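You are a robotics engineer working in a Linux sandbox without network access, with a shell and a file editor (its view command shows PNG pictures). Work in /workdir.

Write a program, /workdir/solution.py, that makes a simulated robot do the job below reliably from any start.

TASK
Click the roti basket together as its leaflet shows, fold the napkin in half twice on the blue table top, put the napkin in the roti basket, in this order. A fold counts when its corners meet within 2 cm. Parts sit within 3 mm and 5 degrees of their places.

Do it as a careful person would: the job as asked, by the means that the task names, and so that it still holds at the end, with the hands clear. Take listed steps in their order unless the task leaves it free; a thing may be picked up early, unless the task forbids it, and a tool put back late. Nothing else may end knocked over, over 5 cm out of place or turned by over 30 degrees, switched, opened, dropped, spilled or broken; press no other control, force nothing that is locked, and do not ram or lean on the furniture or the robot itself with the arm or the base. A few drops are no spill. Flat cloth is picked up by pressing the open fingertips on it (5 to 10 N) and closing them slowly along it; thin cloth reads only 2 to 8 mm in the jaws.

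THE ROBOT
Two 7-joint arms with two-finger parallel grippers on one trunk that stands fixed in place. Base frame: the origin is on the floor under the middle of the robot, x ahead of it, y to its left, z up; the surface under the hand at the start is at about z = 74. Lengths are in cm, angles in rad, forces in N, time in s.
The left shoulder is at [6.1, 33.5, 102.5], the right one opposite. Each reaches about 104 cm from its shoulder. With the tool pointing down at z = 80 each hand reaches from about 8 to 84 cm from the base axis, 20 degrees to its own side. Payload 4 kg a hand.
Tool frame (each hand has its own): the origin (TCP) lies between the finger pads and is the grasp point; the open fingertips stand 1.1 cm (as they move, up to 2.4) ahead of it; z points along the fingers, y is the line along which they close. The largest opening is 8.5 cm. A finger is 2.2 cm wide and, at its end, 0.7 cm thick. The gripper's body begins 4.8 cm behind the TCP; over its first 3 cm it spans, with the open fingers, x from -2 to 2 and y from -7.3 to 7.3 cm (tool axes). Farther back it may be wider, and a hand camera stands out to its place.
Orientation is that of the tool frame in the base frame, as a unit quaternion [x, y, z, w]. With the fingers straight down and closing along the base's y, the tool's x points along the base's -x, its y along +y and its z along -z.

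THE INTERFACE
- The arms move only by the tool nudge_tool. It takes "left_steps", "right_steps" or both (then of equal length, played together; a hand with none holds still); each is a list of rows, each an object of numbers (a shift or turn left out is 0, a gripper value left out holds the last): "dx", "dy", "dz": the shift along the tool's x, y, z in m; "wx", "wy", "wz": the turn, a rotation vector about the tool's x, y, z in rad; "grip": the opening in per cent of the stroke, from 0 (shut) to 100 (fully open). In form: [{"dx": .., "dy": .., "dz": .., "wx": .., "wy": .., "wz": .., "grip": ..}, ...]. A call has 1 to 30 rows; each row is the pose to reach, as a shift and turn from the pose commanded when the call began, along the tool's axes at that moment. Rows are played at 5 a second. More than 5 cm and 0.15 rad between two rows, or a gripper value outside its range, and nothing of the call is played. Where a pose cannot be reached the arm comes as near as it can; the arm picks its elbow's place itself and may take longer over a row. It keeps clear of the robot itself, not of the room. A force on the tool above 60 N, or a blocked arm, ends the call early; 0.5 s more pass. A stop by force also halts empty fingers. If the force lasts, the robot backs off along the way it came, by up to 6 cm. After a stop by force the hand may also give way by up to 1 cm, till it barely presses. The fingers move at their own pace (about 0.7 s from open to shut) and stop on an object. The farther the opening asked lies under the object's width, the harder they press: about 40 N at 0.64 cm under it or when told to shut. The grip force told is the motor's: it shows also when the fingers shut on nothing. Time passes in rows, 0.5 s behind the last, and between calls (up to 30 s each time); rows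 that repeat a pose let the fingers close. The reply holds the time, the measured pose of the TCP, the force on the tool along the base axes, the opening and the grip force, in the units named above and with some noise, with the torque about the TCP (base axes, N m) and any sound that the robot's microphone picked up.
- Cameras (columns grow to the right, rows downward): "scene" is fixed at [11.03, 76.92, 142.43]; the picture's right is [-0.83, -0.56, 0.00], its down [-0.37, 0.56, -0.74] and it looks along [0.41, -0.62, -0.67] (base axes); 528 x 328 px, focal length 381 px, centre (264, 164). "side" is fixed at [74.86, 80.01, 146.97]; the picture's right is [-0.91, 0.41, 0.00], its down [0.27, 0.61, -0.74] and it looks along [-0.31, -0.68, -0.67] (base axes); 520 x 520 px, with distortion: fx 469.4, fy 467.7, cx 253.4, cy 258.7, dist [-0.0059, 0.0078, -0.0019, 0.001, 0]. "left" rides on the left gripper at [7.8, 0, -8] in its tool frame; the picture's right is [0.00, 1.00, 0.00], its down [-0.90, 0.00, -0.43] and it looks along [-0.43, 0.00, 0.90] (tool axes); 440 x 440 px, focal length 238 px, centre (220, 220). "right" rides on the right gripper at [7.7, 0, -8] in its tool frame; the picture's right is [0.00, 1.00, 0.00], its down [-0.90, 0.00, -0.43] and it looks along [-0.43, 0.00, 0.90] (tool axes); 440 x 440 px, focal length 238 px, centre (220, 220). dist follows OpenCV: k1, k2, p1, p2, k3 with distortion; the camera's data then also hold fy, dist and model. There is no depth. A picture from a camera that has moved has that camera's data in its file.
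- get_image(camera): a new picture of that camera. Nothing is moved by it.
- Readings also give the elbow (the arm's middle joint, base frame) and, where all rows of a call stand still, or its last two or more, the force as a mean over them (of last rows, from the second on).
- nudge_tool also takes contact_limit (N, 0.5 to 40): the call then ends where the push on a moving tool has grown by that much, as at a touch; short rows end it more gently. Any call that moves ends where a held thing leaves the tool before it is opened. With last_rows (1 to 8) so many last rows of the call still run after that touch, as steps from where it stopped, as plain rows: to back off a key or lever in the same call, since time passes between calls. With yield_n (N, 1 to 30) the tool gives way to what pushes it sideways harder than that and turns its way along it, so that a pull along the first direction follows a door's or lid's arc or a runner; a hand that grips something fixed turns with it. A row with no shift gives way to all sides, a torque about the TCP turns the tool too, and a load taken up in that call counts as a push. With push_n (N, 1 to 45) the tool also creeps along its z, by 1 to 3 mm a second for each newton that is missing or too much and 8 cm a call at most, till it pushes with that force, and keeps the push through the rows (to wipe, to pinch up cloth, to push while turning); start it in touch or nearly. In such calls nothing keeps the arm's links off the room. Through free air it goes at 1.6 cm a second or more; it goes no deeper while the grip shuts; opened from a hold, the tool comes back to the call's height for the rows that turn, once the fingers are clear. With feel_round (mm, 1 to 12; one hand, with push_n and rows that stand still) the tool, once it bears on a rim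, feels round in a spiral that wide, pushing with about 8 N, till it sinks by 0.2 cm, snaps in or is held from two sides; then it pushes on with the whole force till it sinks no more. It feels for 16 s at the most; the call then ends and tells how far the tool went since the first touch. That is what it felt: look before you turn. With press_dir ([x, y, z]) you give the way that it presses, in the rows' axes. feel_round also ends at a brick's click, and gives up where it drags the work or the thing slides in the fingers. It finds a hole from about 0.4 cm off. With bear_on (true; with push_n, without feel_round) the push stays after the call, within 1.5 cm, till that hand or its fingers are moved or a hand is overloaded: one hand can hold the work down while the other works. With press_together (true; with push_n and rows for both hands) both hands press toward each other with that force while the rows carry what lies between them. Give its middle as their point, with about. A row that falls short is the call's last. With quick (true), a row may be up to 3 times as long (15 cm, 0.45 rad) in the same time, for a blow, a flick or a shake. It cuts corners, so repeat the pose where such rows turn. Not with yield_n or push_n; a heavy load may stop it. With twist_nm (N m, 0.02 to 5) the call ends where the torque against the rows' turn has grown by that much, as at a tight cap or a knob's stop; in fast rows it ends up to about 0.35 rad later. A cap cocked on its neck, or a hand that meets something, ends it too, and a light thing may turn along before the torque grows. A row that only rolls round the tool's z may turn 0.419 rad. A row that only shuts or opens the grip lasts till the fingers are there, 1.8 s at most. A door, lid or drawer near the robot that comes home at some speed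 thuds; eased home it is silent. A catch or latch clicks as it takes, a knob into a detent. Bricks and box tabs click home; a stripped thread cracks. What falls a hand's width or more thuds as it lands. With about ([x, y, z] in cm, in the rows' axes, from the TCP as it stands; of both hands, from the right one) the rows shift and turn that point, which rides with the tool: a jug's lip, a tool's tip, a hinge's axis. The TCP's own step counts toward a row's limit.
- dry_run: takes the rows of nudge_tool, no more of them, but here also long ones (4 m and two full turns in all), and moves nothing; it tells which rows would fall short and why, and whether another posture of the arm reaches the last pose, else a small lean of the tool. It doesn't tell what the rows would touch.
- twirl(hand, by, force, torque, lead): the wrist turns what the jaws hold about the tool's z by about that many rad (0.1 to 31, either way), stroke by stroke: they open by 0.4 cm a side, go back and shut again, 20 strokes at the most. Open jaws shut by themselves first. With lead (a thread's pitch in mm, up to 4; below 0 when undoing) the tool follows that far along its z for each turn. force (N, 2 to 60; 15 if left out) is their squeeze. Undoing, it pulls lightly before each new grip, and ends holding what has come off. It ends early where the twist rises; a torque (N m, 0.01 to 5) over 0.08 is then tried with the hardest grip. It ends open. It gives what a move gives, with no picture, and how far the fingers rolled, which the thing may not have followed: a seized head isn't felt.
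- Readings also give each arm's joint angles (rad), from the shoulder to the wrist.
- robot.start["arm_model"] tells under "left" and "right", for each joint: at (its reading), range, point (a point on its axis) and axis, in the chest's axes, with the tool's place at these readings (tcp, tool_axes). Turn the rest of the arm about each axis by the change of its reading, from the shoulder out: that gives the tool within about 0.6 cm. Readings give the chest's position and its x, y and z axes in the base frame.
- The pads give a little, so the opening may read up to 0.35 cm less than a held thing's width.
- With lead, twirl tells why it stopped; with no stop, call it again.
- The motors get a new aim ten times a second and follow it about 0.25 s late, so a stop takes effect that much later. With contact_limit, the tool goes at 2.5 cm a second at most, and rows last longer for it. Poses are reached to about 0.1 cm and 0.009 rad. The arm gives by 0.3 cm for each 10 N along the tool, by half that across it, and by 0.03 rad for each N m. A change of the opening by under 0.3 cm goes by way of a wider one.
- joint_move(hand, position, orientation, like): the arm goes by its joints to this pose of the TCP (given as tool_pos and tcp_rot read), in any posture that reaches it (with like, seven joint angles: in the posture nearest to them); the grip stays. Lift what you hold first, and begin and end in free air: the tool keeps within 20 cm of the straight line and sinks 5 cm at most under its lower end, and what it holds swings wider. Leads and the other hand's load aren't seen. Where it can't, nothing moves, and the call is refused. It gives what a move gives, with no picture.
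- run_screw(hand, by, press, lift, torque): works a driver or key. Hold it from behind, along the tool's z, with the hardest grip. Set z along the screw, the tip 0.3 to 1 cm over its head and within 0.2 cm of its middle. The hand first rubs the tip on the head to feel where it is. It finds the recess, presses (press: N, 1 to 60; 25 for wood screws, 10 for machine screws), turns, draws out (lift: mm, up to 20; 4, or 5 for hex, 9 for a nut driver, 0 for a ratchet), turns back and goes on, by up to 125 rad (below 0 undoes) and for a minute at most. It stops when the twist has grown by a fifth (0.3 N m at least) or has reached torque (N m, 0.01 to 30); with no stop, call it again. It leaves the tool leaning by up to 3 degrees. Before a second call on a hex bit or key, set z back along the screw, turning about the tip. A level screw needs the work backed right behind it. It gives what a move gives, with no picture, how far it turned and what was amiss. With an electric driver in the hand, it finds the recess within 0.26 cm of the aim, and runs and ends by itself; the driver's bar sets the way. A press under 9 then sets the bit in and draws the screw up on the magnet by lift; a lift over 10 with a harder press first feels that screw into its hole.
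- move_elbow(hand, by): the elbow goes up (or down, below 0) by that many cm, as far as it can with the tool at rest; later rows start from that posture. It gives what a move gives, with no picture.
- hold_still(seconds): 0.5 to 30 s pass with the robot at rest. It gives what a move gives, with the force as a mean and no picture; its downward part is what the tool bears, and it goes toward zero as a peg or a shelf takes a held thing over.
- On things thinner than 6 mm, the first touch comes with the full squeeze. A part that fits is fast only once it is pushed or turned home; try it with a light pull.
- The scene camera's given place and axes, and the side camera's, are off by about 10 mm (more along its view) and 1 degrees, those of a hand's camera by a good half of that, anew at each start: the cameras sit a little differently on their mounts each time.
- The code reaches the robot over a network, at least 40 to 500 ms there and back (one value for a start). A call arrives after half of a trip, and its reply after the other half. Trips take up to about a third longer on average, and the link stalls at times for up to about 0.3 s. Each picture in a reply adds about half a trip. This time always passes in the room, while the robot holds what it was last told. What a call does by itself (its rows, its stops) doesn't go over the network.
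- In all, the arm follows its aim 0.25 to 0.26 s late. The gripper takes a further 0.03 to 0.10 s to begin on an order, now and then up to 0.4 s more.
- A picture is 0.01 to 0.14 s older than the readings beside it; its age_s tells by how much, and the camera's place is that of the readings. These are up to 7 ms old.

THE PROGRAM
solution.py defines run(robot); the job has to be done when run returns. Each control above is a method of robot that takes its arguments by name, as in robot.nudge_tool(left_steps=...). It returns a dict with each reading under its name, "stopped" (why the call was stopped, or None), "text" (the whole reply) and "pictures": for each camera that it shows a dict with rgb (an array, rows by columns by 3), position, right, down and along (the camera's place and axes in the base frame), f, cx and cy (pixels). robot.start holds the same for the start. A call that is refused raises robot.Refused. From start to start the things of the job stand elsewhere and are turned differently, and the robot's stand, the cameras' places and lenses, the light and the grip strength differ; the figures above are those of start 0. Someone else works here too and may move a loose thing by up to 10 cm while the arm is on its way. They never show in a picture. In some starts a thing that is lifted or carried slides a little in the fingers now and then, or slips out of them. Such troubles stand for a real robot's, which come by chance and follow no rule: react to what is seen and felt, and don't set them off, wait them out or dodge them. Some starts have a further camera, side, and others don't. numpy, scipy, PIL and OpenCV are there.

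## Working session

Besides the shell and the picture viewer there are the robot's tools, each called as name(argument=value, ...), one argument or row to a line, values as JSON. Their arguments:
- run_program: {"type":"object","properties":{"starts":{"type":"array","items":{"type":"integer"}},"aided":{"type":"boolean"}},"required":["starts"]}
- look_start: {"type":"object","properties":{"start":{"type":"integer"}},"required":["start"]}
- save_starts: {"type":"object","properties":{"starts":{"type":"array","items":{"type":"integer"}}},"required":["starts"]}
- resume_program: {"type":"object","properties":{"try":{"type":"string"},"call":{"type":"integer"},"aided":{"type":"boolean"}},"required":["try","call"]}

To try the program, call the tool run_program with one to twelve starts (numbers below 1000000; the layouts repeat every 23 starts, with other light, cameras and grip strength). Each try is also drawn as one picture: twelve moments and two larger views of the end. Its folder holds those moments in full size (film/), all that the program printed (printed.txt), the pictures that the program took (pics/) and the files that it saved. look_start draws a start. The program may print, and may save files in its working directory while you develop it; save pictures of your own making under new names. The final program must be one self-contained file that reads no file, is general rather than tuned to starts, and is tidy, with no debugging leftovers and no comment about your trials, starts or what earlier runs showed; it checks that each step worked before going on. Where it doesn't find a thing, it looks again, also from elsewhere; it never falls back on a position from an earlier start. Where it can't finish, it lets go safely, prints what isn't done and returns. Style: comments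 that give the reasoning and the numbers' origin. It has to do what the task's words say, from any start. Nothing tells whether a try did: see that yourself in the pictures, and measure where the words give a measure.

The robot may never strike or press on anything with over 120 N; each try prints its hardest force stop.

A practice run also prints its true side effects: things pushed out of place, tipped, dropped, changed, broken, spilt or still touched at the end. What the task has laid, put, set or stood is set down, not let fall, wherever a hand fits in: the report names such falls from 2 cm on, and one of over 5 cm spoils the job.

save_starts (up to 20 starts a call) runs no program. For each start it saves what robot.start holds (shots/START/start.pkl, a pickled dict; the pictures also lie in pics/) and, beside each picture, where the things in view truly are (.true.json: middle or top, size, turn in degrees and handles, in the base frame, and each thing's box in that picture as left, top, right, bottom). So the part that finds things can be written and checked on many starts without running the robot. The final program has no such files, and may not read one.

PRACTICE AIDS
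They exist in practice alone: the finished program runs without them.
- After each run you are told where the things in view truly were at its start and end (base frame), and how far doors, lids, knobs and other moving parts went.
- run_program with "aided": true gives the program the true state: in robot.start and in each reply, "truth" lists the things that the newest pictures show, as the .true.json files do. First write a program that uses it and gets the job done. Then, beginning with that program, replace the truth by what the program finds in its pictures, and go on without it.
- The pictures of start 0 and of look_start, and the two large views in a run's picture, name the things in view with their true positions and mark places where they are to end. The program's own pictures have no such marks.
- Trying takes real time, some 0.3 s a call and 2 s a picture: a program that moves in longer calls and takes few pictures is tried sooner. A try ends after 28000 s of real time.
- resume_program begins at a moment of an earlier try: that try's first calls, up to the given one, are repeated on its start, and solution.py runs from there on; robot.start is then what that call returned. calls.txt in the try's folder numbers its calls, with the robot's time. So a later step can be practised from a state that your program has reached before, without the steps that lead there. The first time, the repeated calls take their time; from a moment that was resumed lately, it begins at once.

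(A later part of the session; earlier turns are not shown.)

```bash
cd /workdir && cat p5_cloth.py; cat tr.py l6.py lab.py m1.py
```

```text
# --------------------------------------------------------------------- cloth

# The napkin is folded square to the robot: first toward it, then to its left.
NEAR, LEFT = heading(180), heading(90)
DIAGONAL = unit(LEFT - NEAR)    # from the folded napkin's closed corner inward
SCOOP_LEAN = 10
INSET = 3.7     # how far inside the edges the hands pinch; nearer, the edge curls
BITE = 4.1      # cloth between the fingertips; under 3.8 cm it may not buckle


def polyline(knots, steps):
    """Points along straight lines through the knots, the first left out, with
    no number changing by more than its step."""
    knots = np.array(knots, float)
    return np.vstack([np.linspace(a, b, 2 + int(max(abs(b - a) / steps)))[1:]
                      for a, b in zip(knots, knots[1:])])


def cloth_points(view, middle, half, z):
    """The piece of cloth in the square about `middle`, as points on level z."""
    points = lattice(at_height(middle, z), half, 0.1)
    seen = view.sample(view.colour["tan"] + view.colour["pale"], points) > 0.5
    seen = cv2.morphologyEx(seen.astype(np.uint8), cv2.MORPH_OPEN, np.ones((3, 3)))
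    # A plain pale thing next to the cloth has no orange checks near it.
    checks = (view.sample(view.colour["tan"], points) > 0.5).astype(np.uint8)
    near_checks = cv2.dilate(cv2.erode(checks, np.ones((3, 3))), np.ones((41, 41)))
    points = points[largest_patch(seen & near_checks > 0)]
    if len(points) < 8000:
        raise Mishap("the napkin is not where it was")
    return points


def outermost(points, way):
    return points[np.argmax(points @ way)]


def chord(points, through, way):
    """Where the line through a point along `way` enters and leaves the cloth."""
    offsets = points - through
    strip = offsets[abs(offsets @ np.cross(way, UP)) < 1] @ way
    return through + np.outer(np.percentile(strip, (0.3, 99.7)), way)


def both_ends(middle, yaw, reaches):
    """The hands on a line with this heading, their cameras outward."""
    return {hand: tips_at(middle + reach * heading(yaw + side), down(yaw + side))
            for hand, side, reach in zip(HANDS, (0, 180), reaches)}


class Folding:
    """Folds the napkin and puts it in the basket. Limp cloth slips off when it
    is held by its edges, so it is always held by a crease."""

    def __init__(self, scene):
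        self.scene, self.arms = scene, scene.arms

    def pinch(self, tools, width, force, drift=(0, 0, 0), ease=0.0):
        """Sets the open fingertips on the cloth and closes them slowly along it.
        The tool shifts by `drift`, in its axes, for each cm that they close.
        From the opening `ease` on they stop pressing."""
        arms, here = self.arms, flat(0, 0, 0, 0)

        def together(rows, **options):
            arms.nudge(**{hand + "_steps": rows for hand in tools}, **options)

        def closing(start, end):
            widths = np.r_[start, np.linspace(start, end, 2 + int((start - end) / 0.38)), end]
            # The fingers follow their orders about one row late.
            return [arms.row(here, here.shifted((start - was) * np.array(drift)), now)
                    for was, now in zip(widths, widths[1:])]

        for height, step in ((5, ROW_SHIFT), (0.8, 1.5)):
            goals = {hand: tool.shifted(height * UP) for hand, tool in tools.items()}
            if not arms.move_both(goals, step, grip=width):
                arms.fail(" or the ".join(tools))
        together([{}] * 8, push_n=force)
        together(closing(width, ease), push_n=force)
        if ease:
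            together([arms.row(here, here.backed(0.35), None)])
            together(closing(ease, 0))
        together([{}] * 2)
        self.check_hold(tools)

    def check_hold(self, hands):
        """A crease reads 0.15 cm or more in the fingers."""
        if any(self.arms.opening(hand) < 0.1 for hand in hands):
            raise Mishap("the fingers have no hold of the napkin")

    def carry(self, paths):
        if not self.arms.play(paths):
            self.arms.fail(" or the ".join(paths))
        self.check_hold(paths)

    def retried(self, take):
        """A pinch that comes up empty leaves the cloth lying, so it is tried
        again after a new look."""
        arms = self.arms
        for _ in range(3):
            try:
                return take()
            except Mishap as mishap:
                print(f"{mishap}; looking again")
                low = [hand for hand in HANDS if arms.pose(hand).p[2] < TABLE + 5]
                if low:
                    arms.grip(low, BITE)
                    arms.move_both({hand: arms.pose(hand).shifted(6 * UP) for hand in low}, 1.5)
        raise Trouble("the napkin could not be picked up")

    def middle_line(self):
        """The flat napkin's middle, and the places for the left and the right
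        hand. Its edges are not straight, so these are measured from the edges
        next to them."""
        scene = self.scene
        square = scene.loose[NAPKIN][0]
        view = scene.look_down("right", square.p, 36)
        square = search(view, NAPKIN, square.p, 11)[0][1]
        points = cloth_points(view, square.p, 18, square.p[2])
        scene.loose[NAPKIN] = [square]
        yaw = wrap(square.yaw, 90)
        corners = [outermost(points, heading(yaw + way)) for way in (45, 135, 225, 315)]
        sides = np.linalg.norm(corners - np.roll(corners, 1, 0), axis=1)
        if abs(sides - 2 * NAPKIN.half[0]).max() > 2.5:
            raise Trouble("the napkin does not lie flat")
        middle, across = np.mean(corners, 0), heading(yaw + 90)
        ends = chord(points, middle, -across) - np.outer((INSET, -INSET), across)
        return middle, *(chord(points, end, heading(yaw)).mean(0) for end in ends)

    def take_middle(self):
        """Pinches both ends of the middle line. Returns its middle, its heading
        and how far the hands are from the middle."""
        middle, left, right = self.middle_line()
        across = unit(left - right)
        reaches = np.array([(left - middle) @ across, (middle - right) @ across])
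        middle, yaw = right + reaches[1] * across, azimuth(across)
        for hand in HANDS[::-1]:
            self.arms.travel(hand, both_ends(middle + 9 * UP, yaw, reaches)[hand], BITE)
        # Once the ridge stands, pressing fingers would only crumple it.
        self.pinch(both_ends(middle, yaw, reaches), BITE, 7, ease=2.3)
        return middle, yaw, reaches

    def fold_once(self, crease):
        """Both hands lift the middle line till the halves hang side by side,
        then draw them down flat, with the crease's middle at `crease`. The
        right hand keeps its hold; returns how far from the middle that is."""
        arms = self.arms
        middle, yaw, reaches = self.retried(self.take_middle)
        # Half the napkin hangs 13 cm from the fingers; 21 cm lays it out straight.
        hanging = at_height(crease - 21 * NEAR, middle[2] + 17)
        risen = at_height(middle + 0.77 * (hanging - middle), hanging[2])
        knots = [(*middle, yaw), (*risen, 90), (*hanging, 90)]
        for way in (polyline(knots, (1.2, 1.2, 1.2, 3)),
                    polyline([knots[-1], (*crease[:2], middle[2] + 0.6, 90)], 0.85)):
            poses = [both_ends(knot[:3], knot[3], reaches - 0.1) for knot in way]
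            self.carry({hand: [pose[hand] for pose in poses] for hand in HANDS})
        tool = arms.pose("left")
        arms.play({"left": [tool] * 3}, grip=2.1)
        arms.go("left", tool.shifted(3 * NEAR + 2.5 * UP), step=0.7)
        arms.go("left", tool.shifted(3 * NEAR + 10 * UP), step=2)
        self.scene.park("left")
        return reaches[1]

    def fold_again(self, crease, half):
        """The right hand takes its end of the crease in a half circle to the
        other end, round the far side. The half that it leads rolls over in a
        cone, so both layers stay held."""
        arms, hand = self.arms, "right"

        def on_circle(angle, z):
            # The crease rises from the table by about 1.6 cm with no more length.
            radius = np.sqrt(half ** 2 - max(0, z - 1.6) ** 2)
            return tips_at(crease + radius * heading(angle - 90) + z * UP, down(angle - 90))

        knots = [(0, 0.7), (15, 4), (45, 6), (135, 6), (164, 4), (179, 1.6)]
        self.carry({hand: [on_circle(*knot) for knot in polyline(knots, (6, 1.5))]})
        end = on_circle(*knots[-1])

        def beside(near, z):
            return end.shifted(near * NEAR + (z - 1.6) * UP)

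        arms.play({hand: [end] * 2}, grip=1.5)
        arms.go(hand, beside(0.5, 3), beside(1, 6), step=0.8)
        # The pinched ridge stands up and holds the top layer back. Shut fingers
        # press it over and draw it a little toward the robot.
        arms.go(hand, beside(-1, 5), grip=0)
        arms.go(hand, beside(-0.5, 2.5), beside(1.3, 1.0), step=0.6)
        arms.nudge(right_steps=[{}] * 8, push_n=3)
        arms.move(hand, arms.pose(hand).shifted(1.2 * NEAR), step=0.21, push_n=2)
        arms.go(hand, arms.pose(hand).shifted(6 * UP), step=1.5)

    def fold(self, crease):
        self.fold_again(crease, self.fold_once(crease))
        self.scene.loose[NAPKIN] = [flat(*(crease + 7 * (LEFT - NEAR))[:2], 0)]

    def scoop(self):
        """Takes all layers by the closed corner. One finger pins them, while the
        other one, which is lower, comes in along the table from 1 cm outside."""
        middle, inward, lean = self.scene.loose[NAPKIN][0].p, DIAGONAL, SCOOP_LEAN
        view = self.scene.look_down("right", middle, 28)
        corner = outermost(cloth_points(view, middle, 14, TABLE + 0.4), -inward)
        axes = down(azimuth(inward) - 90, lean, azimuth(inward))
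        sine, cosine = np.sin(np.radians(lean)), np.cos(np.radians(lean))
        width, across = (BITE + 1) / cosine, cosine * inward + sine * UP
        tips = at_height(corner - inward, TABLE + 0.7 * sine) + width / 2 * across
        drift = (0, (cosine ** 2 - 0.5) * (across @ axes[:, 1]), 0.1)
        tool = Pose(tips, axes).backed(tip_ahead(width))
        self.arms.travel("right", tool.shifted(7 * UP), width)
        self.pinch({"right": tool.shifted(0.4 * UP)}, width, 6, drift)

    def put_in(self):
        """Draws the napkin by its closed corner over the rim. The layers would
        fan out if it hung free or went round a bend, so it trails straight
        behind the hand, 30 degrees askew to fit in the basket."""
        arms, scene, hand = self.arms, self.scene, "right"
        scene.locate(scene.hide_seated(scene.look_down(hand, scene.basket.p, 30)), BASKET, scene.basket)
        self.retried(self.scoop)
        start = at_height(arms.pose(hand).point([0, 0, TIP]), TABLE)
        first, last = azimuth(DIAGONAL), 120 + wrap(scene.basket.yaw, 180)

        def tool(point, z, trail=last, lean=0):
            return tips_at(point + z * UP, down(trail - 90, lean, trail))

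        def before(cm):
            return at_height(scene.basket.p, TABLE) + cm * heading(last)

        # 9.5 cm up, the cloth clears the trim and its end still drags.
        self.carry({hand: arms.route(hand, [
            tool(start - DIAGONAL, 2.5, first, SCOOP_LEAN),
            tool((start + before(17)) / 2, 7.5, (first + 2 * last) / 3, SCOOP_LEAN / 2),
            tool(before(17), 9), tool(before(12), 9.5)], 1.2)})
        end = tool(before(-8), 3.7)
        self.carry({hand: arms.route(hand, [tool(before(3), 9.5), tool(before(-4.5), 6), end], 1.1)})
        arms.play({hand: [end] * 2}, grip=2.5)
        arms.go(hand, end.backed(3), tool(before(-3), 16), step=1)
        points = cloth_points(scene.look_down(hand, scene.basket.p, 30), scene.basket.p, 22, TABLE + 3)
        if abs(scene.basket.local(points)[:, :2]).max() > 11.5:
            raise Trouble("the napkin hangs over the basket's rim")
def trace(F,tag):
    t=truth_nap(F); c=np.array(t['own_corners']); tip=F.arms.pose('right').point([0,0,TIP]); r=unit((c.mean(0)-tip)*[1,1,0]); tg=np.cross(UP,r); e=c[1:]-c[0]
    print(f"TR {tag:>6} max {max(np.linalg.norm(a-b) for a in c for b in c):.1f} t",(e@tg).round(1),'r',(e@r).round(1),'z',(c[:,2]-74).round(1),'az',round(azimuth(r)),f"L {np.linalg.norm(c[0]-tip):.1f}")
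    D.n+=1; cv2.imwrite(f"{D.n:03d}_tr.png",list(D.pic['pictures'].values())[0]['rgb'][...,::-1])
def transfer(F,V):
    scene,arms,hand,g=F.scene,F.arms,'right',V.get; print('VAR',V); state(F,'flat')
    scene.locate(scene.hide_seated(scene.look_down(hand,scene.basket.p,30)),BASKET,scene.basket)
    F.retried(F.scoop)
    start=at_height(arms.pose(hand).point([0,0,TIP]),TABLE); first,last=45,90+g('skew',20)+wrap(scene.basket.yaw,180); H=g('H',12.5); back=g('back',0); end=g('end',-7.5); roll=g('roll',0)
    tool=lambda p,z,trail=last,lean=0,roll=0:tips_at(p+z*UP,turn(heading(trail),roll)@down(trail-90,lean,trail))
    before=lambda cm:at_height(scene.basket.p,TABLE)+cm*heading(last)+g('side',1)*heading(last-90)
    arms.go(hand,tool(start-DIAGONAL,2.5,first,10),tool((start+before(18))/2,8,(first+2*last)/3,5+back/2,roll/2),tool(before(18),min(H,12),last,back,roll),step=1.2); trace(F,'18')
    zs=lambda s:np.interp(s,[end,end+3.5,g('s1',4),14,18],[3.7,6.3,H,H,min(H,12)])
    for ss in ((14,10,6),(4,2,0),(-2,end+3.5),(end,)):
        arms.go(hand,*[tool(before(s),zs(s),last,back,roll*np.interp(s,[end,2],[0,1])) for s in ss],step=g('step',1.1)); trace(F,f'{ss[-1]:.0f}')
    P=arms.pose(hand); arms.play({hand:[P]*2},grip=2.5); arms.go(hand,P.backed(3),tool(before(-3),16),step=1)
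    state(F,'end'); scene.look_down(hand,scene.basket.p,30)
def pipeline(robot,last):
    start_log(); scene=Scene(Arms(robot)); A,F=Assembly(scene),Folding(scene)
    for st in (scene.first_look,lambda:A.install(GRIDS),lambda:A.install(TRIMS),lambda:A.move_basket(places(scene)[1]),lambda:A.install(HANDLES),lambda:(F.fold(places(scene)[0]),last(F))):
        try: st()
        except Exception as e:
            traceback.print_exc(file=sys.stdout); print('FAIL',e)
            try: withdraw(scene)
            except Exception: traceback.print_exc(file=sys.stdout)
    withdraw(scene); final(scene); print('DONE',scene.arms.reply['t'])
def final(scene):
    T={}
    for cam in('scene','left','right'):
        r=scene.arms.robot.get_image(camera=cam)
        for t in r.get('truth') or []:
            if 'centre' in t: T[t['name'],tuple(t['centre'])]=t
    B=[t for t in T.values() if t['name']=='roti basket']
    for part in(GRIDS,TRIMS,HANDLES):
        for t in T.values():
            if B and t['name']==NAME[part.shape.name]:
                e=min(((tpose(B[0])@seat).inverse()@tpose(t) for seat in part.seats),key=lambda e:np.linalg.norm(e.p)); print('FINAL',part.shape.name,e.p,round(wrap(e.yaw,180)),t['tilt'])
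STARTS=[14,8,11,12,16,15,6,22,7,20,3,9]
VARS=[dict(H=H,skew=sk,roll=ro) for H in(12.5,14.5,16.5) for sk in(18,28) for ro in(0,20)]
def run(robot): pipeline(robot,lambda F:transfer(F,VARS[STARTS.index(D.start)]))
LAY=[0,2,4,5,7,8,11,12,14,15,16,19]
def truth_nap(s):
    r=s.arms.robot.get_image(camera='scene'); t=[t for t in r['truth'] if t['name']=='napkin']
    if not t: r=s.arms.robot.get_image(camera='right'); t=[t for t in r['truth'] if t['name']=='napkin']
    D.pic=r; return t[0]
def state(s,tag,pic=False):
    t=truth_nap(s); c=np.array(t['own_corners']); K=np.array(t['corners']); r=unit((c.mean(0)-K.mean(0))*[1,1,0]); tg=np.cross(UP,r); e=(c[1:]-c[0])
    if pic: D.n+=1; cv2.imwrite(f"{D.n:03d}_{tag}.png",list(D.pic['pictures'].values())[0]['rgb'][...,::-1])
    d=max(np.linalg.norm(a-b) for a in c for b in c)
    print(f"ST {tag:6s} max {d:.1f} t",(e@tg).round(1),'r',(e@r).round(1),'z',(c[:,2]-74).round(1),'top',t.get('top_z'),'op',s.arms.opening('right'),'dir',round(azimuth(r)),'mid',K.mean(0)[:2].round(1)); return c,K
def lab_fold(robot):
    start_log(); scene=Scene(Arms(robot)); F=Folding(scene); a=scene.arms
    for hand,y in zip(HANDS,(28,-28)): a.unwind(hand,Pose([40,y,112],down(0,25)))
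    scene.near_edge,scene.right_end=table_bounds([scene.look(h) for h in HANDS]); scene.survey({NAPKIN:1}); scene.calibrate('right')
    m=scene.loose[NAPKIN][0].p; crease=np.array([max(m[0]-14,scene.near_edge+6),max(m[1],-4),74.])
    F.fold(crease); return scene,F,a,crease
def resume(robot):
    import glob,fcntl
    start_log()
    with open(f'/workdir/q{D.start}.txt','r+') as f:
        fcntl.flock(f,fcntl.LOCK_EX); L=f.read().splitlines(); f.seek(0); f.truncate(); f.write(''.join(l+'\n' for l in L[1:]))
    V=eval(L[0]); print('VAR',V)
    recs=[pickle.load(open(f,'rb')) for f in sorted(glob.glob(f"/workdir/runs/{V['run']:03d}_start{D.start}/*.pkl"))]
    st=pickle.load(open(f'/workdir/shots/{D.start%23}/start.pkl','rb')); r=robot.nudge_tool(right_steps=[{}])
    class R: pass
    p=R(); p.start=st; a=Arms(p); a.robot=robot; a.reply=r; a.aim={h:a.pose(h) for h in HANDS}
    d=[x for x in recs if x['last']['t']>=r['t']-2][0]; s=Scene(a); SH={x.name:x for x in s.loose}; s.near_edge,s.right_end=d['bounds']
    for n,v in d['loose'].items(): s.loose[SH[n]]=[Pose(*x) for x in v]
    s.seated=[(SH[n],Pose(*x)) for n,x in d['seated']]
    for x in recs: s.mount[x['cam']]=Pose(*x['mount'])
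    return s,Folding(s),a,V
def final(scene):
    T={}
    for cam in('scene','left','right'):
        r=scene.arms.robot.get_image(camera=cam)
        for t in r.get('truth') or []:
            if 'centre' in t: T[t['name'],tuple(t['centre'])]=t
    B=[t for t in T.values() if t['name']=='roti basket']
    for part in(GRIDS,TRIMS,HANDLES):
        for t in T.values():
            if B and t['name']==NAME[part.shape.name]:
                e=min(((tpose(B[0])@seat).inverse()@tpose(t) for seat in part.seats),key=lambda e:np.linalg.norm(e.p)); print('FINAL',part.shape.name,e.p,round(wrap(e.yaw,180)),t['tilt'])
def run(robot):
    start_log(); scene=Scene(Arms(robot)); A,F=Assembly(scene),Folding(scene)
    for st in (scene.first_look,lambda:A.install(GRIDS),lambda:A.install(TRIMS),lambda:A.move_basket(places(scene)[1]),lambda:A.install(HANDLES),lambda:(F.fold(places(scene)[0]),F.put_in())):
        try: st()
        except Exception as e:
            traceback.print_exc(file=sys.stdout); print('FAIL',e)
            try: withdraw(scene)
            except Exception: traceback.print_exc(file=sys.stdout)
    withdraw(scene); nap(F,'end'); final(scene); print('DONE',scene.arms.reply['t'])
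```

```bash
cd /workdir && cat dev2.py; cat L S; cat build.sh
```

```text
# ---- dev hooks
import os,sys,pickle,traceback,time
np.set_printoptions(precision=2,suppress=True,linewidth=200)
class D: n=0; truth=[]; rec=None; out=sys.stdout; all={}
NAME={'basket':'roti basket','grid':'steam grid','trim':'rim trim','handle':'basket handle'}
def tpose(t):
    n=t['name']; x,y,z=t['centre']
    dy,dz={'steam grid':(90,-0.05),'rim trim':(0,0.65),'basket handle':(90,2.05),'roti basket':(0,-2.25)}[n]
    return flat(x,y,t['yaw']+dy,z+dz)
def terr(shape,P):
    T=[t for t in D.truth if t['name']==NAME.get(shape.name) and 'centre' in t]
    if not T: return 'no truth'
    t=min(T,key=lambda t:np.linalg.norm(tpose(t).p-P.p)); e=tpose(t).inverse()@P
    return f"err {e.p} {wrap(e.yaw,180):.1f} tilt {np.degrees(np.arccos(min(1,P.R[2,2]))):.1f}/{t['tilt']}"
def nums(P): return np.r_[P.p,np.degrees(Rotation.from_matrix(P.R).as_rotvec())]
def pp(P): return None if P is None else (P.p,P.R)
def save(**k):
    D.rec.update(k); pickle.dump(D.rec,open(D.rec['file'],'wb'))
def hook(cls,name):
    def deco(f):
        old=getattr(cls,name); setattr(cls,name,lambda s,*a,**k:f(old,s,*a,**k))
    return deco
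@hook(Scene,'look')
def _(old,s,hand,tag=None):
    r=s.arms.robot.get_image(camera=hand); p=r['pictures'][hand]; D.n+=1; D.truth=r.get('truth') or []
    f=sys._getframe(2); f=f.f_back if f.f_code.co_name.startswith('<') else f
    tag=f"{D.n:03d}_{tag or f.f_code.co_name}_{hand[0]}"; cv2.imwrite(tag+'.png',p['rgb'][...,::-1])
    D.rec=dict(file=tag+'.pkl',cam=hand,pic=p,truth=D.truth,mount=pp(s.mount[hand]),last={k:v for k,v in s.arms.reply.items() if k not in('pictures','truth')},
        loose={sh.name:[pp(x) for x in v] for sh,v in s.loose.items()},seated=[(sh.name,pp(x)) for sh,x in s.seated],bounds=(s.near_edge,s.right_end)); save()
    for t in D.truth:
        if 'centre' in t and 'tilt' in t and t['name'].startswith(('roti basket l',)): D.all['leaf']=t
    return View(p,s.mount[hand],s.arms.pose(hand),s.arms.opening(hand))
@hook(Arms,'nudge')
def _(old,s,**k):
    old(s,**k); r=s.reply; notes=[l[:140] for l in r['text'].split('\n') if 'reach' in l or 'heard' in l]
    if r['stopped'] or notes:
        h=[h for h in HANDS if h+'_steps' in k][0]
        print('    !',h[0],r['t'],np.array(r[h+'_tool_pos']),'F',r[h+'_wrist_force'],(r['stopped'] or '').replace('the force on the tool changed','')[:90],notes)
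_fit=fit
def fit(view,shape,pose,freedom,axes=None,reaches=(8,4,2)):
    P,sup=_fit(view,shape,pose,freedom,axes,reaches); who=sys._getframe(1).f_code.co_name
    if who in('refine','pick','confirm'):
        print(f"   {D.n:03d} {who} {shape.name} sup {sup:.2f} moved {np.linalg.norm(P.p-pose.p):.2f}",terr(shape,P)); save(**{'fit_'+shape.name:(pp(pose),pp(P),sup)})
    if who=='measure_held': D.sups.append(round(float(sup),2))
    return P,sup
@hook(Scene,'sightings')
def _(old,s,view,shape,middle,half):
    f=old(s,view,shape,middle,half)
    if half>12: print(f"   {D.n:03d} sight {shape.name}",[(round(float(a),2),p.p[:2].round(1).tolist(),round(float(p.yaw))) for a,p in f])
    return f
@hook(Scene,'calibrate')
def _(old,s,hand): old(s,hand); print('mount',hand,nums(s.mount[hand]),s.arms.reply['t'])
@hook(Assembly,'choose')
def _(old,s,part,seats):
    pose,p=old(s,part,seats); z=(pose@p.take).R[:,2]
    print(f"== {part.shape.name:6s} {p.hand:5s} t {s.arms.reply['t']:.0f} cost {p.cost:5.2f} at {pose.p[:2].round(1)} {pose.yaw:4.0f} lean x{np.degrees(np.arcsin(z[0])):3.0f} y{np.degrees(np.arcsin(z[1])):3.0f} cam {(pose@p.take).yaw:4.0f}->{(p.goal@p.hold).yaw:4.0f} to {p.goal.p.round(1)} {p.goal.yaw:4.0f} {'' if p.seat else 'STOP'}"); return pose,p
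@hook(Assembly,'pick')
def _(old,s,part,pose,plan):
    try: return old(s,part,pose,plan)
    finally: print('   grip',s.arms.opening(plan.hand),s.arms.reply[plan.hand+'_grasp_force'])
@hook(Assembly,'measure_held')
def _(old,s,view,part,guesses,margin):
    D.sups=[]; h=old(s,view,part,guesses,margin)
    print(f"   {D.n:03d} held",D.sups,'change',nums(guesses[-1].inverse()@h),terr(part.shape,view.camera@h)); save(held=(part.shape.name,pp(guesses[-1]),pp(h))); return h
def seat_err(s,hand,part,tool):
    s.scene.look(hand,'in'); B=[t for t in D.truth if t['name']=='roti basket' and 'centre' in t]; T=[t for t in D.truth if t['name']==NAME[part.shape.name]]
    if B and T:
        t=min(T,key=lambda t:np.linalg.norm(tpose(t).p-tool.p)); e=min(((tpose(B[0])@seat).inverse()@tpose(t) for seat in part.seats),key=lambda e:np.linalg.norm(e.p)); return f"true {e.p} {wrap(e.yaw,180):.0f} tilt {t['tilt']}"
    return ''
@hook(Assembly,'seat')
def _(old,s,hand,part,tool,over,out,attempt):
    a=s.arms; ok=(globals().get('SEAT') or (lambda o,*x:o(*x)))(old,s,hand,part,tool,over,out,attempt); F=a.reply[hand+'_wrist_force']
    print(f"RES {part.shape.name} #{attempt} {'OK' if ok else 'NO'} short {a.pose(hand).p[2]-tool.p[2]:.2f} F {F}",seat_err(s,hand,part,tool)); return ok
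def nap(s,tag,cam='scene'):
    r=s.arms.robot.get_image(camera=cam); D.n+=1; cv2.imwrite(f"{D.n:03d}_{tag}.png",r['pictures'][cam]['rgb'][...,::-1])
    t=[t for t in r.get('truth') or [] if t['name']=='napkin']
    if t:
        c=np.array(t[0]['own_corners']); print('NAP',tag,s.arms.reply['t'],c.tolist(),'top',t[0].get('top_z'),'d',np.array([np.linalg.norm(c[i]-c[j]) for i,j in((0,3),(1,2),(0,1),(2,3),(0,2),(1,3))]),'op',[s.arms.opening(h) for h in HANDS]); return c
@hook(Folding,'middle_line')
def _(old,s):
    m,l,r=old(s); c=np.array([t for t in D.truth if t['name']=='napkin'][0]['own_corners']) if D.truth else None
    print('== napkin',m,l,r,'' if c is None else f"err {m-c.mean(0)} {l-(c[0]+c[3])/2} {r-(c[1]+c[2])/2}"); return m,l,r
@hook(Folding,'pinch')
def _(old,s,tools,*a,**k):
    try: old(s,tools,*a,**k)
    finally: nap(s,'pinch')
@hook(Folding,'fold_once')
def _(old,s,*a): r=old(s,*a); nap(s,'fold1'); return r
@hook(Folding,'fold_again')
def _(old,s,*a): old(s,*a); nap(s,'fold2')
@hook(Folding,'carry')
def _(old,s,paths):
    try: old(s,paths)
    finally: nap(s,'carry')
def start_log():
    sys.stdout=open('log.txt','w',buffering=1); D.start=int(os.getcwd().split('start')[-1].split('_')[0])
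#!/bin/sh
r=$1; shift
for s in "$@"; do echo "#### $s"; sed 's/np.float64//g; s/stopped in row/S/; s/ \[\]$//' runs/${r}_start$s/log.txt | grep -v '^  File\|^    [a-z~^]\|^Trace' | cut -c1-${W:-170}; done
#!/bin/sh
# S RUN [starts]: cloth summary
r=$1; shift; [ -z "$1" ] && set -- $(ls -d runs/${r}_start* | sed 's/.*start//' | sort -n)
for s in "$@"; do echo "# $s $(grep -h '^VAR' runs/${r}_start$s/log.txt | tr -d "'{}") $(grep -h '^NAP pinch' runs/${r}_start$s/log.txt | head -1 | sed 's/.*top/top/; s/\(d \[[ 0-9.]\{11\}\).*op/\1] op/')"; grep -h '^FAIL\|^ST\|^TR\|looking again' runs/${r}_start$s/log.txt | sed 's/ z \[.*\] / /; s/ op .*//; s/  */ /g' | cut -c1-100; done
#!/bin/sh
# build.sh [dev main]: without arguments the final program
cd /workdir
if [ -n "$1" ]; then cat p1_*.py p2_*.py p3_*.py p4_*.py $(ls p5_*.py 2>/dev/null) p6_*.py dev2.py $1 > solution.py
else cat p[1-6]_*.py | grep -v '#DEV' > solution.py; fi
python -c "compile(open('solution.py').read(),'s','exec')" && wc -l solution.py
```

```bash
cd /workdir && ./L 047 8 | sed -n '1,90p'
```

```text
#### 8
   003 sight napkin [(0.97, [55.4, -7.2], 3), (0.6, [92.0, -10.5], 3)]
mount left [ 0.1   1.07  0.43  0.35  0.23 -0.3 ] 40.5
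mount right [-0.71 -0.02 -0.23  0.5  -0.03  0.38] 62.4
   014 sight leaflet [(0.83, [77.7, -4.4], 93)]
   014 sight basket [(1.58, [55.2, -37.8], 90)]
   014 sight napkin [(0.99, [56.1, -6.2], 3)]
   014 sight holder
   014 sight grid
   014 sight trim [(2.0, [39.6, -34.7], 95), (1.99, [81.1, -35.6], 75)]
   015 sight leaflet [(0.85, [77.8, -4.6], 93), (0.56, [79.3, -4.3], 90)]
   015 sight basket
   015 sight napkin [(0.91, [56.2, -6.1], 3)]
   015 sight holder [(0.94, [67.9, 30.2], 0)]
   015 sight grid [(1.6, [51.9, 19.1], 0), (1.57, [46.5, 36.4], 81)]
   015 sight trim
== grid   right t 80 cost  0.55 at [51.9 19.1]    0 lean x 12 y  0 cam    0->  -0 to [ 55.2 -42.9  75.2]   -0 
   016 refine grid sup 1.00 moved 0.06 err [-0.09  0.11 -0.01] -0.1 tilt 0.0/0
   017 refine grid sup 0.98 moved 0.04 err [-0.06  0.13  0.02] -0.1 tilt 0.1/0
   018 pick grid sup 0.95 moved 0.08 err [-0.09  0.11 -0.08] -0.4 tilt 0.1/0
   grip 0.38 30.3
   019 held [0.95, 0.95, 0.86, 0.95, 0.95, 0.94] change [-0.    0.    0.   -0.05 -0.01 -0.07] err [-0.09  0.09 -0.02] -0.4 tilt 0.2/0
   019 refine basket sup 0.84 moved 0.04 err [-0.06 -0.05  0.06] 0.0 tilt 0.1/0
   020 refine basket sup 0.91 moved 0.04 err [-0.05 -0.09  0.07] 0.1 tilt 0.1/0
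RES grid #0 OK short -0.03 F [-0.8, -0.5, 0.8] true [0.   0.05 0.  ] 0 tilt 0
== grid   left  t 124 cost  0.46 at [46.5 36.4]   81 lean x -0 y -0 cam   81->   0 to [49.  16.  74.8]    0 STOP
   022 refine grid sup 0.99 moved 0.03 err [-0.07 -0.04  0.02] -0.1 tilt 0.0/0
   023 refine grid sup 0.97 moved 0.03 err [-0.1  -0.03  0.04] -0.1 tilt 0.0/0
   024 pick grid sup 0.97 moved 0.03 err [-0.08 -0.05  0.05] 0.2 tilt 0.0/0
   grip 0.38 30.1
== grid   right t 152 cost  0.03 at [49. 16.]    0 lean x  0 y  0 cam    0->   0 to [ 55.2 -32.8  75.2]    0 
   025 refine grid sup 1.00 moved 0.04 err [-0.09  0.12  0.01] -0.2 tilt 0.1/0
   026 refine grid sup 0.98 moved 0.03 err [-0.11  0.13  0.03] -0.2 tilt 0.1/0
   027 pick grid sup 0.96 moved 0.14 err [-0.12  0.07 -0.07] -0.3 tilt 0.1/0
   grip 0.4 30.7
   028 held [0.82, 0.83, 0.67, 0.67, 0.83, 0.83] change [-0.    0.    0.   -0.07 -0.03 -0.01] err [-0.12  0.07  0.02] -0.3 tilt 0.1/0
   028 refine basket sup 0.73 moved 0.41 err [-0.05 -0.07  0.04] 0.1 tilt 0.1/0
   029 refine basket sup 0.78 moved 0.15 err [ 0.08 -0.07 -0.04] 0.1 tilt 0.2/0
    ! r 188.7 [ 55.28 -33.16  77.9 ] F [-0.3, -0.1, 1.6] S 7 (right hand):  by as much as was asked; the commanded pose now lies on th
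RES grid #0 OK short 0.07 F [-0.3, -0.1, 1.6] true [ 0.   -0.05  0.  ] 0 tilt 0
== trim   right t 192 cost  0.13 at [ 39.6 -34.7]   95 lean x -0 y -0 cam   95->  90 to [ 65.4 -38.4  78.9]   90 
   031 refine trim sup 1.00 moved 0.01 err [0.1  0.04 0.04] 0.1 tilt 0.0/0
   032 refine trim sup 1.00 moved 0.05 err [0.09 0.07 0.01] 0.2 tilt 0.0/0
   033 pick trim sup 0.93 moved 0.06 err [0.1  0.03 0.02] -0.1 tilt 0.0/0
   grip 1.21 34.4
   034 held [0.91, 0.9, 0.64, 0.7, 0.66, 0.91] change [ 0.    0.    0.02 -0.06 -0.05  0.02] err [ 0.1   0.12 -0.06] -0.1 tilt 0.1/0
   034 refine basket sup 0.63 moved 0.15 err [ 0.26 -0.14 -0.08] -0.6 tilt 0.1/0
   035 confirm basket sup 0.48 moved 0.09 err [ 0.33 -0.09 -0.1 ] -0.5 tilt 0.1/0
    ! r 214.9 [ 65.4  -38.49  80.3 ] F [-0.7, -0.3, 0.2] S 11 (right hand):  by as much as was asked; the commanded pose now lies on t
RES trim #0 NO short 0.00 F [-3.1, 0.0, 9.6] true [ 0.5   0.07 -0.1 ] 0 tilt 0
   037 held [0.91, 0.91, 0.9, 0.66, 0.91, 0.66, 0.9] change [-0.    0.    0.01 -0.05 -0.05 -0.02] err [ 0.12  0.11 -0.04] -0.2 tilt 0.4/0
   037 refine basket sup 0.64 moved 0.14 err [ 0.26 -0.19 -0.08] -0.0 tilt 0.1/0
   038 confirm basket sup 0.52 moved 0.08 err [ 0.32 -0.16 -0.11] -0.1 tilt 0.1/0
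RES trim #1 NO short -0.02 F [-2.5, 0.4, 9.7] true [ 0.42 -0.02 -0.1 ] 0 tilt 0
   040 held [0.91, 0.91, 0.91, 0.65, 0.92, 0.9, 0.92] change [-0.    0.    0.   -0.03 -0.01 -0.01] err [ 0.11  0.06 -0.02] -0.5 tilt 0.4/0
   040 refine basket sup 0.65 moved 0.17 err [ 0.26 -0.19 -0.09] -0.4 tilt 0.1/0
   041 confirm basket sup 0.49 moved 0.04 err [ 0.28 -0.21 -0.12] -0.5 tilt 0.1/0
RES trim #2 NO short -0.01 F [-3.4, 0.7, 9.9] true [ 0.42  0.08 -0.1 ] 0 tilt 0
   043 held [0.98, 0.98, 0.98, 0.73, 0.72, 0.97, 0.96] change [-0.   -0.   -0.03  0.1   0.15 -0.03] err [ 0.11  0.08 -0.03] -0.5 tilt 0.3/0
   043 refine basket sup 0.65 moved 0.23 err [ 0.2  -0.14 -0.11] -0.1 tilt 0.1/0
   044 confirm basket sup 0.43 moved 0.06 err [ 0.25 -0.11 -0.13] -0.1 tilt 0.1/0
RES trim #3 NO short -0.01 F [-3.5, -0.3, 10.5] true [ 0.35 -0.01 -0.1 ] 0 tilt 0
   046 held [0.91, 0.91, 0.91, 0.65, 0.91, 0.66, 0.68] change [ 0.   -0.    0.01 -0.04 -0.03  0.02] err [ 0.12  0.11 -0.02] 0.0 tilt 0.4/0
   046 refine basket sup 0.66 moved 0.15 err [ 0.29 -0.18 -0.09] -0.5 tilt 0.1/0
   047 confirm basket sup 0.51 moved 0.11 err [ 0.35 -0.11 -0.14] -0.2 tilt 0.1/0
    ! r 255.6 [ 65.11 -38.69  80.31] F [-0.3, 0.1, 0.3] S 11 (right hand):  by as much as was asked; the commanded pose now lies on t
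RES trim #4 NO short 0.05 F [-1.7, -0.1, 9.4] true [ 0.34  0.09 -0.1 ] 0 tilt 0
   049 held [0.98, 0.98, 0.97, 0.72, 0.71, 0.98, 0.72] change [ 0.    0.   -0.01  0.03  0.04 -0.03] err [ 0.04  0.09 -0.02] 0.3 tilt 0.2/0
   049 refine basket sup 0.66 moved 0.20 err [ 0.2  -0.23 -0.09] -0.8 tilt 0.1/0
   050 confirm basket sup 0.50 moved 0.10 err [ 0.24 -0.15 -0.13] -0.5 tilt 0.1/0
    ! r 265.9 [ 64.98 -38.8   80.36] F [0.4, 0.4, 0.6] S 11 (right hand):  by as much as was asked; the commanded pose now lies on t
RES trim #5 NO short -0.01 F [-1.7, 0.2, 7.4] true [ 0.35 -0.01 -0.1 ] 0 tilt 0
   052 held [0.98, 0.98, 0.97, 0.65, 0.71, 0.94, 0.94] change [-0.   -0.    0.   -0.01 -0.02  0.02] err [ 0.03  0.06 -0.05] -0.0 tilt 0.1/0
   052 refine basket sup 0.65 moved 0.15 err [ 0.2  -0.18 -0.1 ] -1.0 tilt 0.1/0
   053 confirm basket sup 0.51 moved 0.05 err [ 0.24 -0.15 -0.11] -0.9 tilt 0.1/0
    ! r 275.6 [ 64.87 -38.85  81.15] F [0.5, -0.7, 0.6] S 8 (right hand):  by as much as was asked; the commanded pose now lies on th
RES trim #6 NO short -0.04 F [-5.0, 0.0, 16.2] true [ 0.36  0.1  -0.2 ] 0 tilt 0
   055 held [0.91, 0.91, 0.91, 0.65, 0.91, 0.67, 0.67] change [-0.   -0.    0.01  0.03 -0.09  0.  ] err [ 0.09  0.08 -0.01] -0.1 tilt 0.3/0
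   055 refine basket sup 0.34 moved 0.38 err [ 0.51 -0.71 -0.31] -0.0 tilt 0.4/0
   056 refine basket sup 0.82 moved 0.02 err [-0.16 -0.05  0.03] 0.0 tilt 0.1/0
         ~~^^
                                                               ~~~~~~~~~^^^^^^^
<run_path>.Trouble: a trim does not go into its place
FAIL a trim does not go into its place
    ! r 316.3 [ 67.77 -39.04  77.03] F [-1.1, 0.7, -0.2] S 17 (right hand):  by as much as was asked; the commanded pose now lies on t
   057 refine basket sup 0.91 moved 0.11 err [-0.08 -0.02 -0.06] -0.0 tilt 0.2/0
   058 refine basket sup 0.98 moved 0.04 err [-0.1  -0.03  0.01] -0.1 tilt 0.1/0
   059 refine basket sup 0.88 moved 0.07 err [-0.13  0.1  -0.02] 0.1 tilt 0.1/0
== handle right t 347 cost  2.21 at [67.9 26.7]    0 lean x 25 y 23 cam  169->  72 to [ 66.4 -36.9  82.1]  -97 
   060 refine handle sup 0.73 moved 0.22 err [ 0.07  0.09 -0.  ] -0.2 tilt 0.1/0
```

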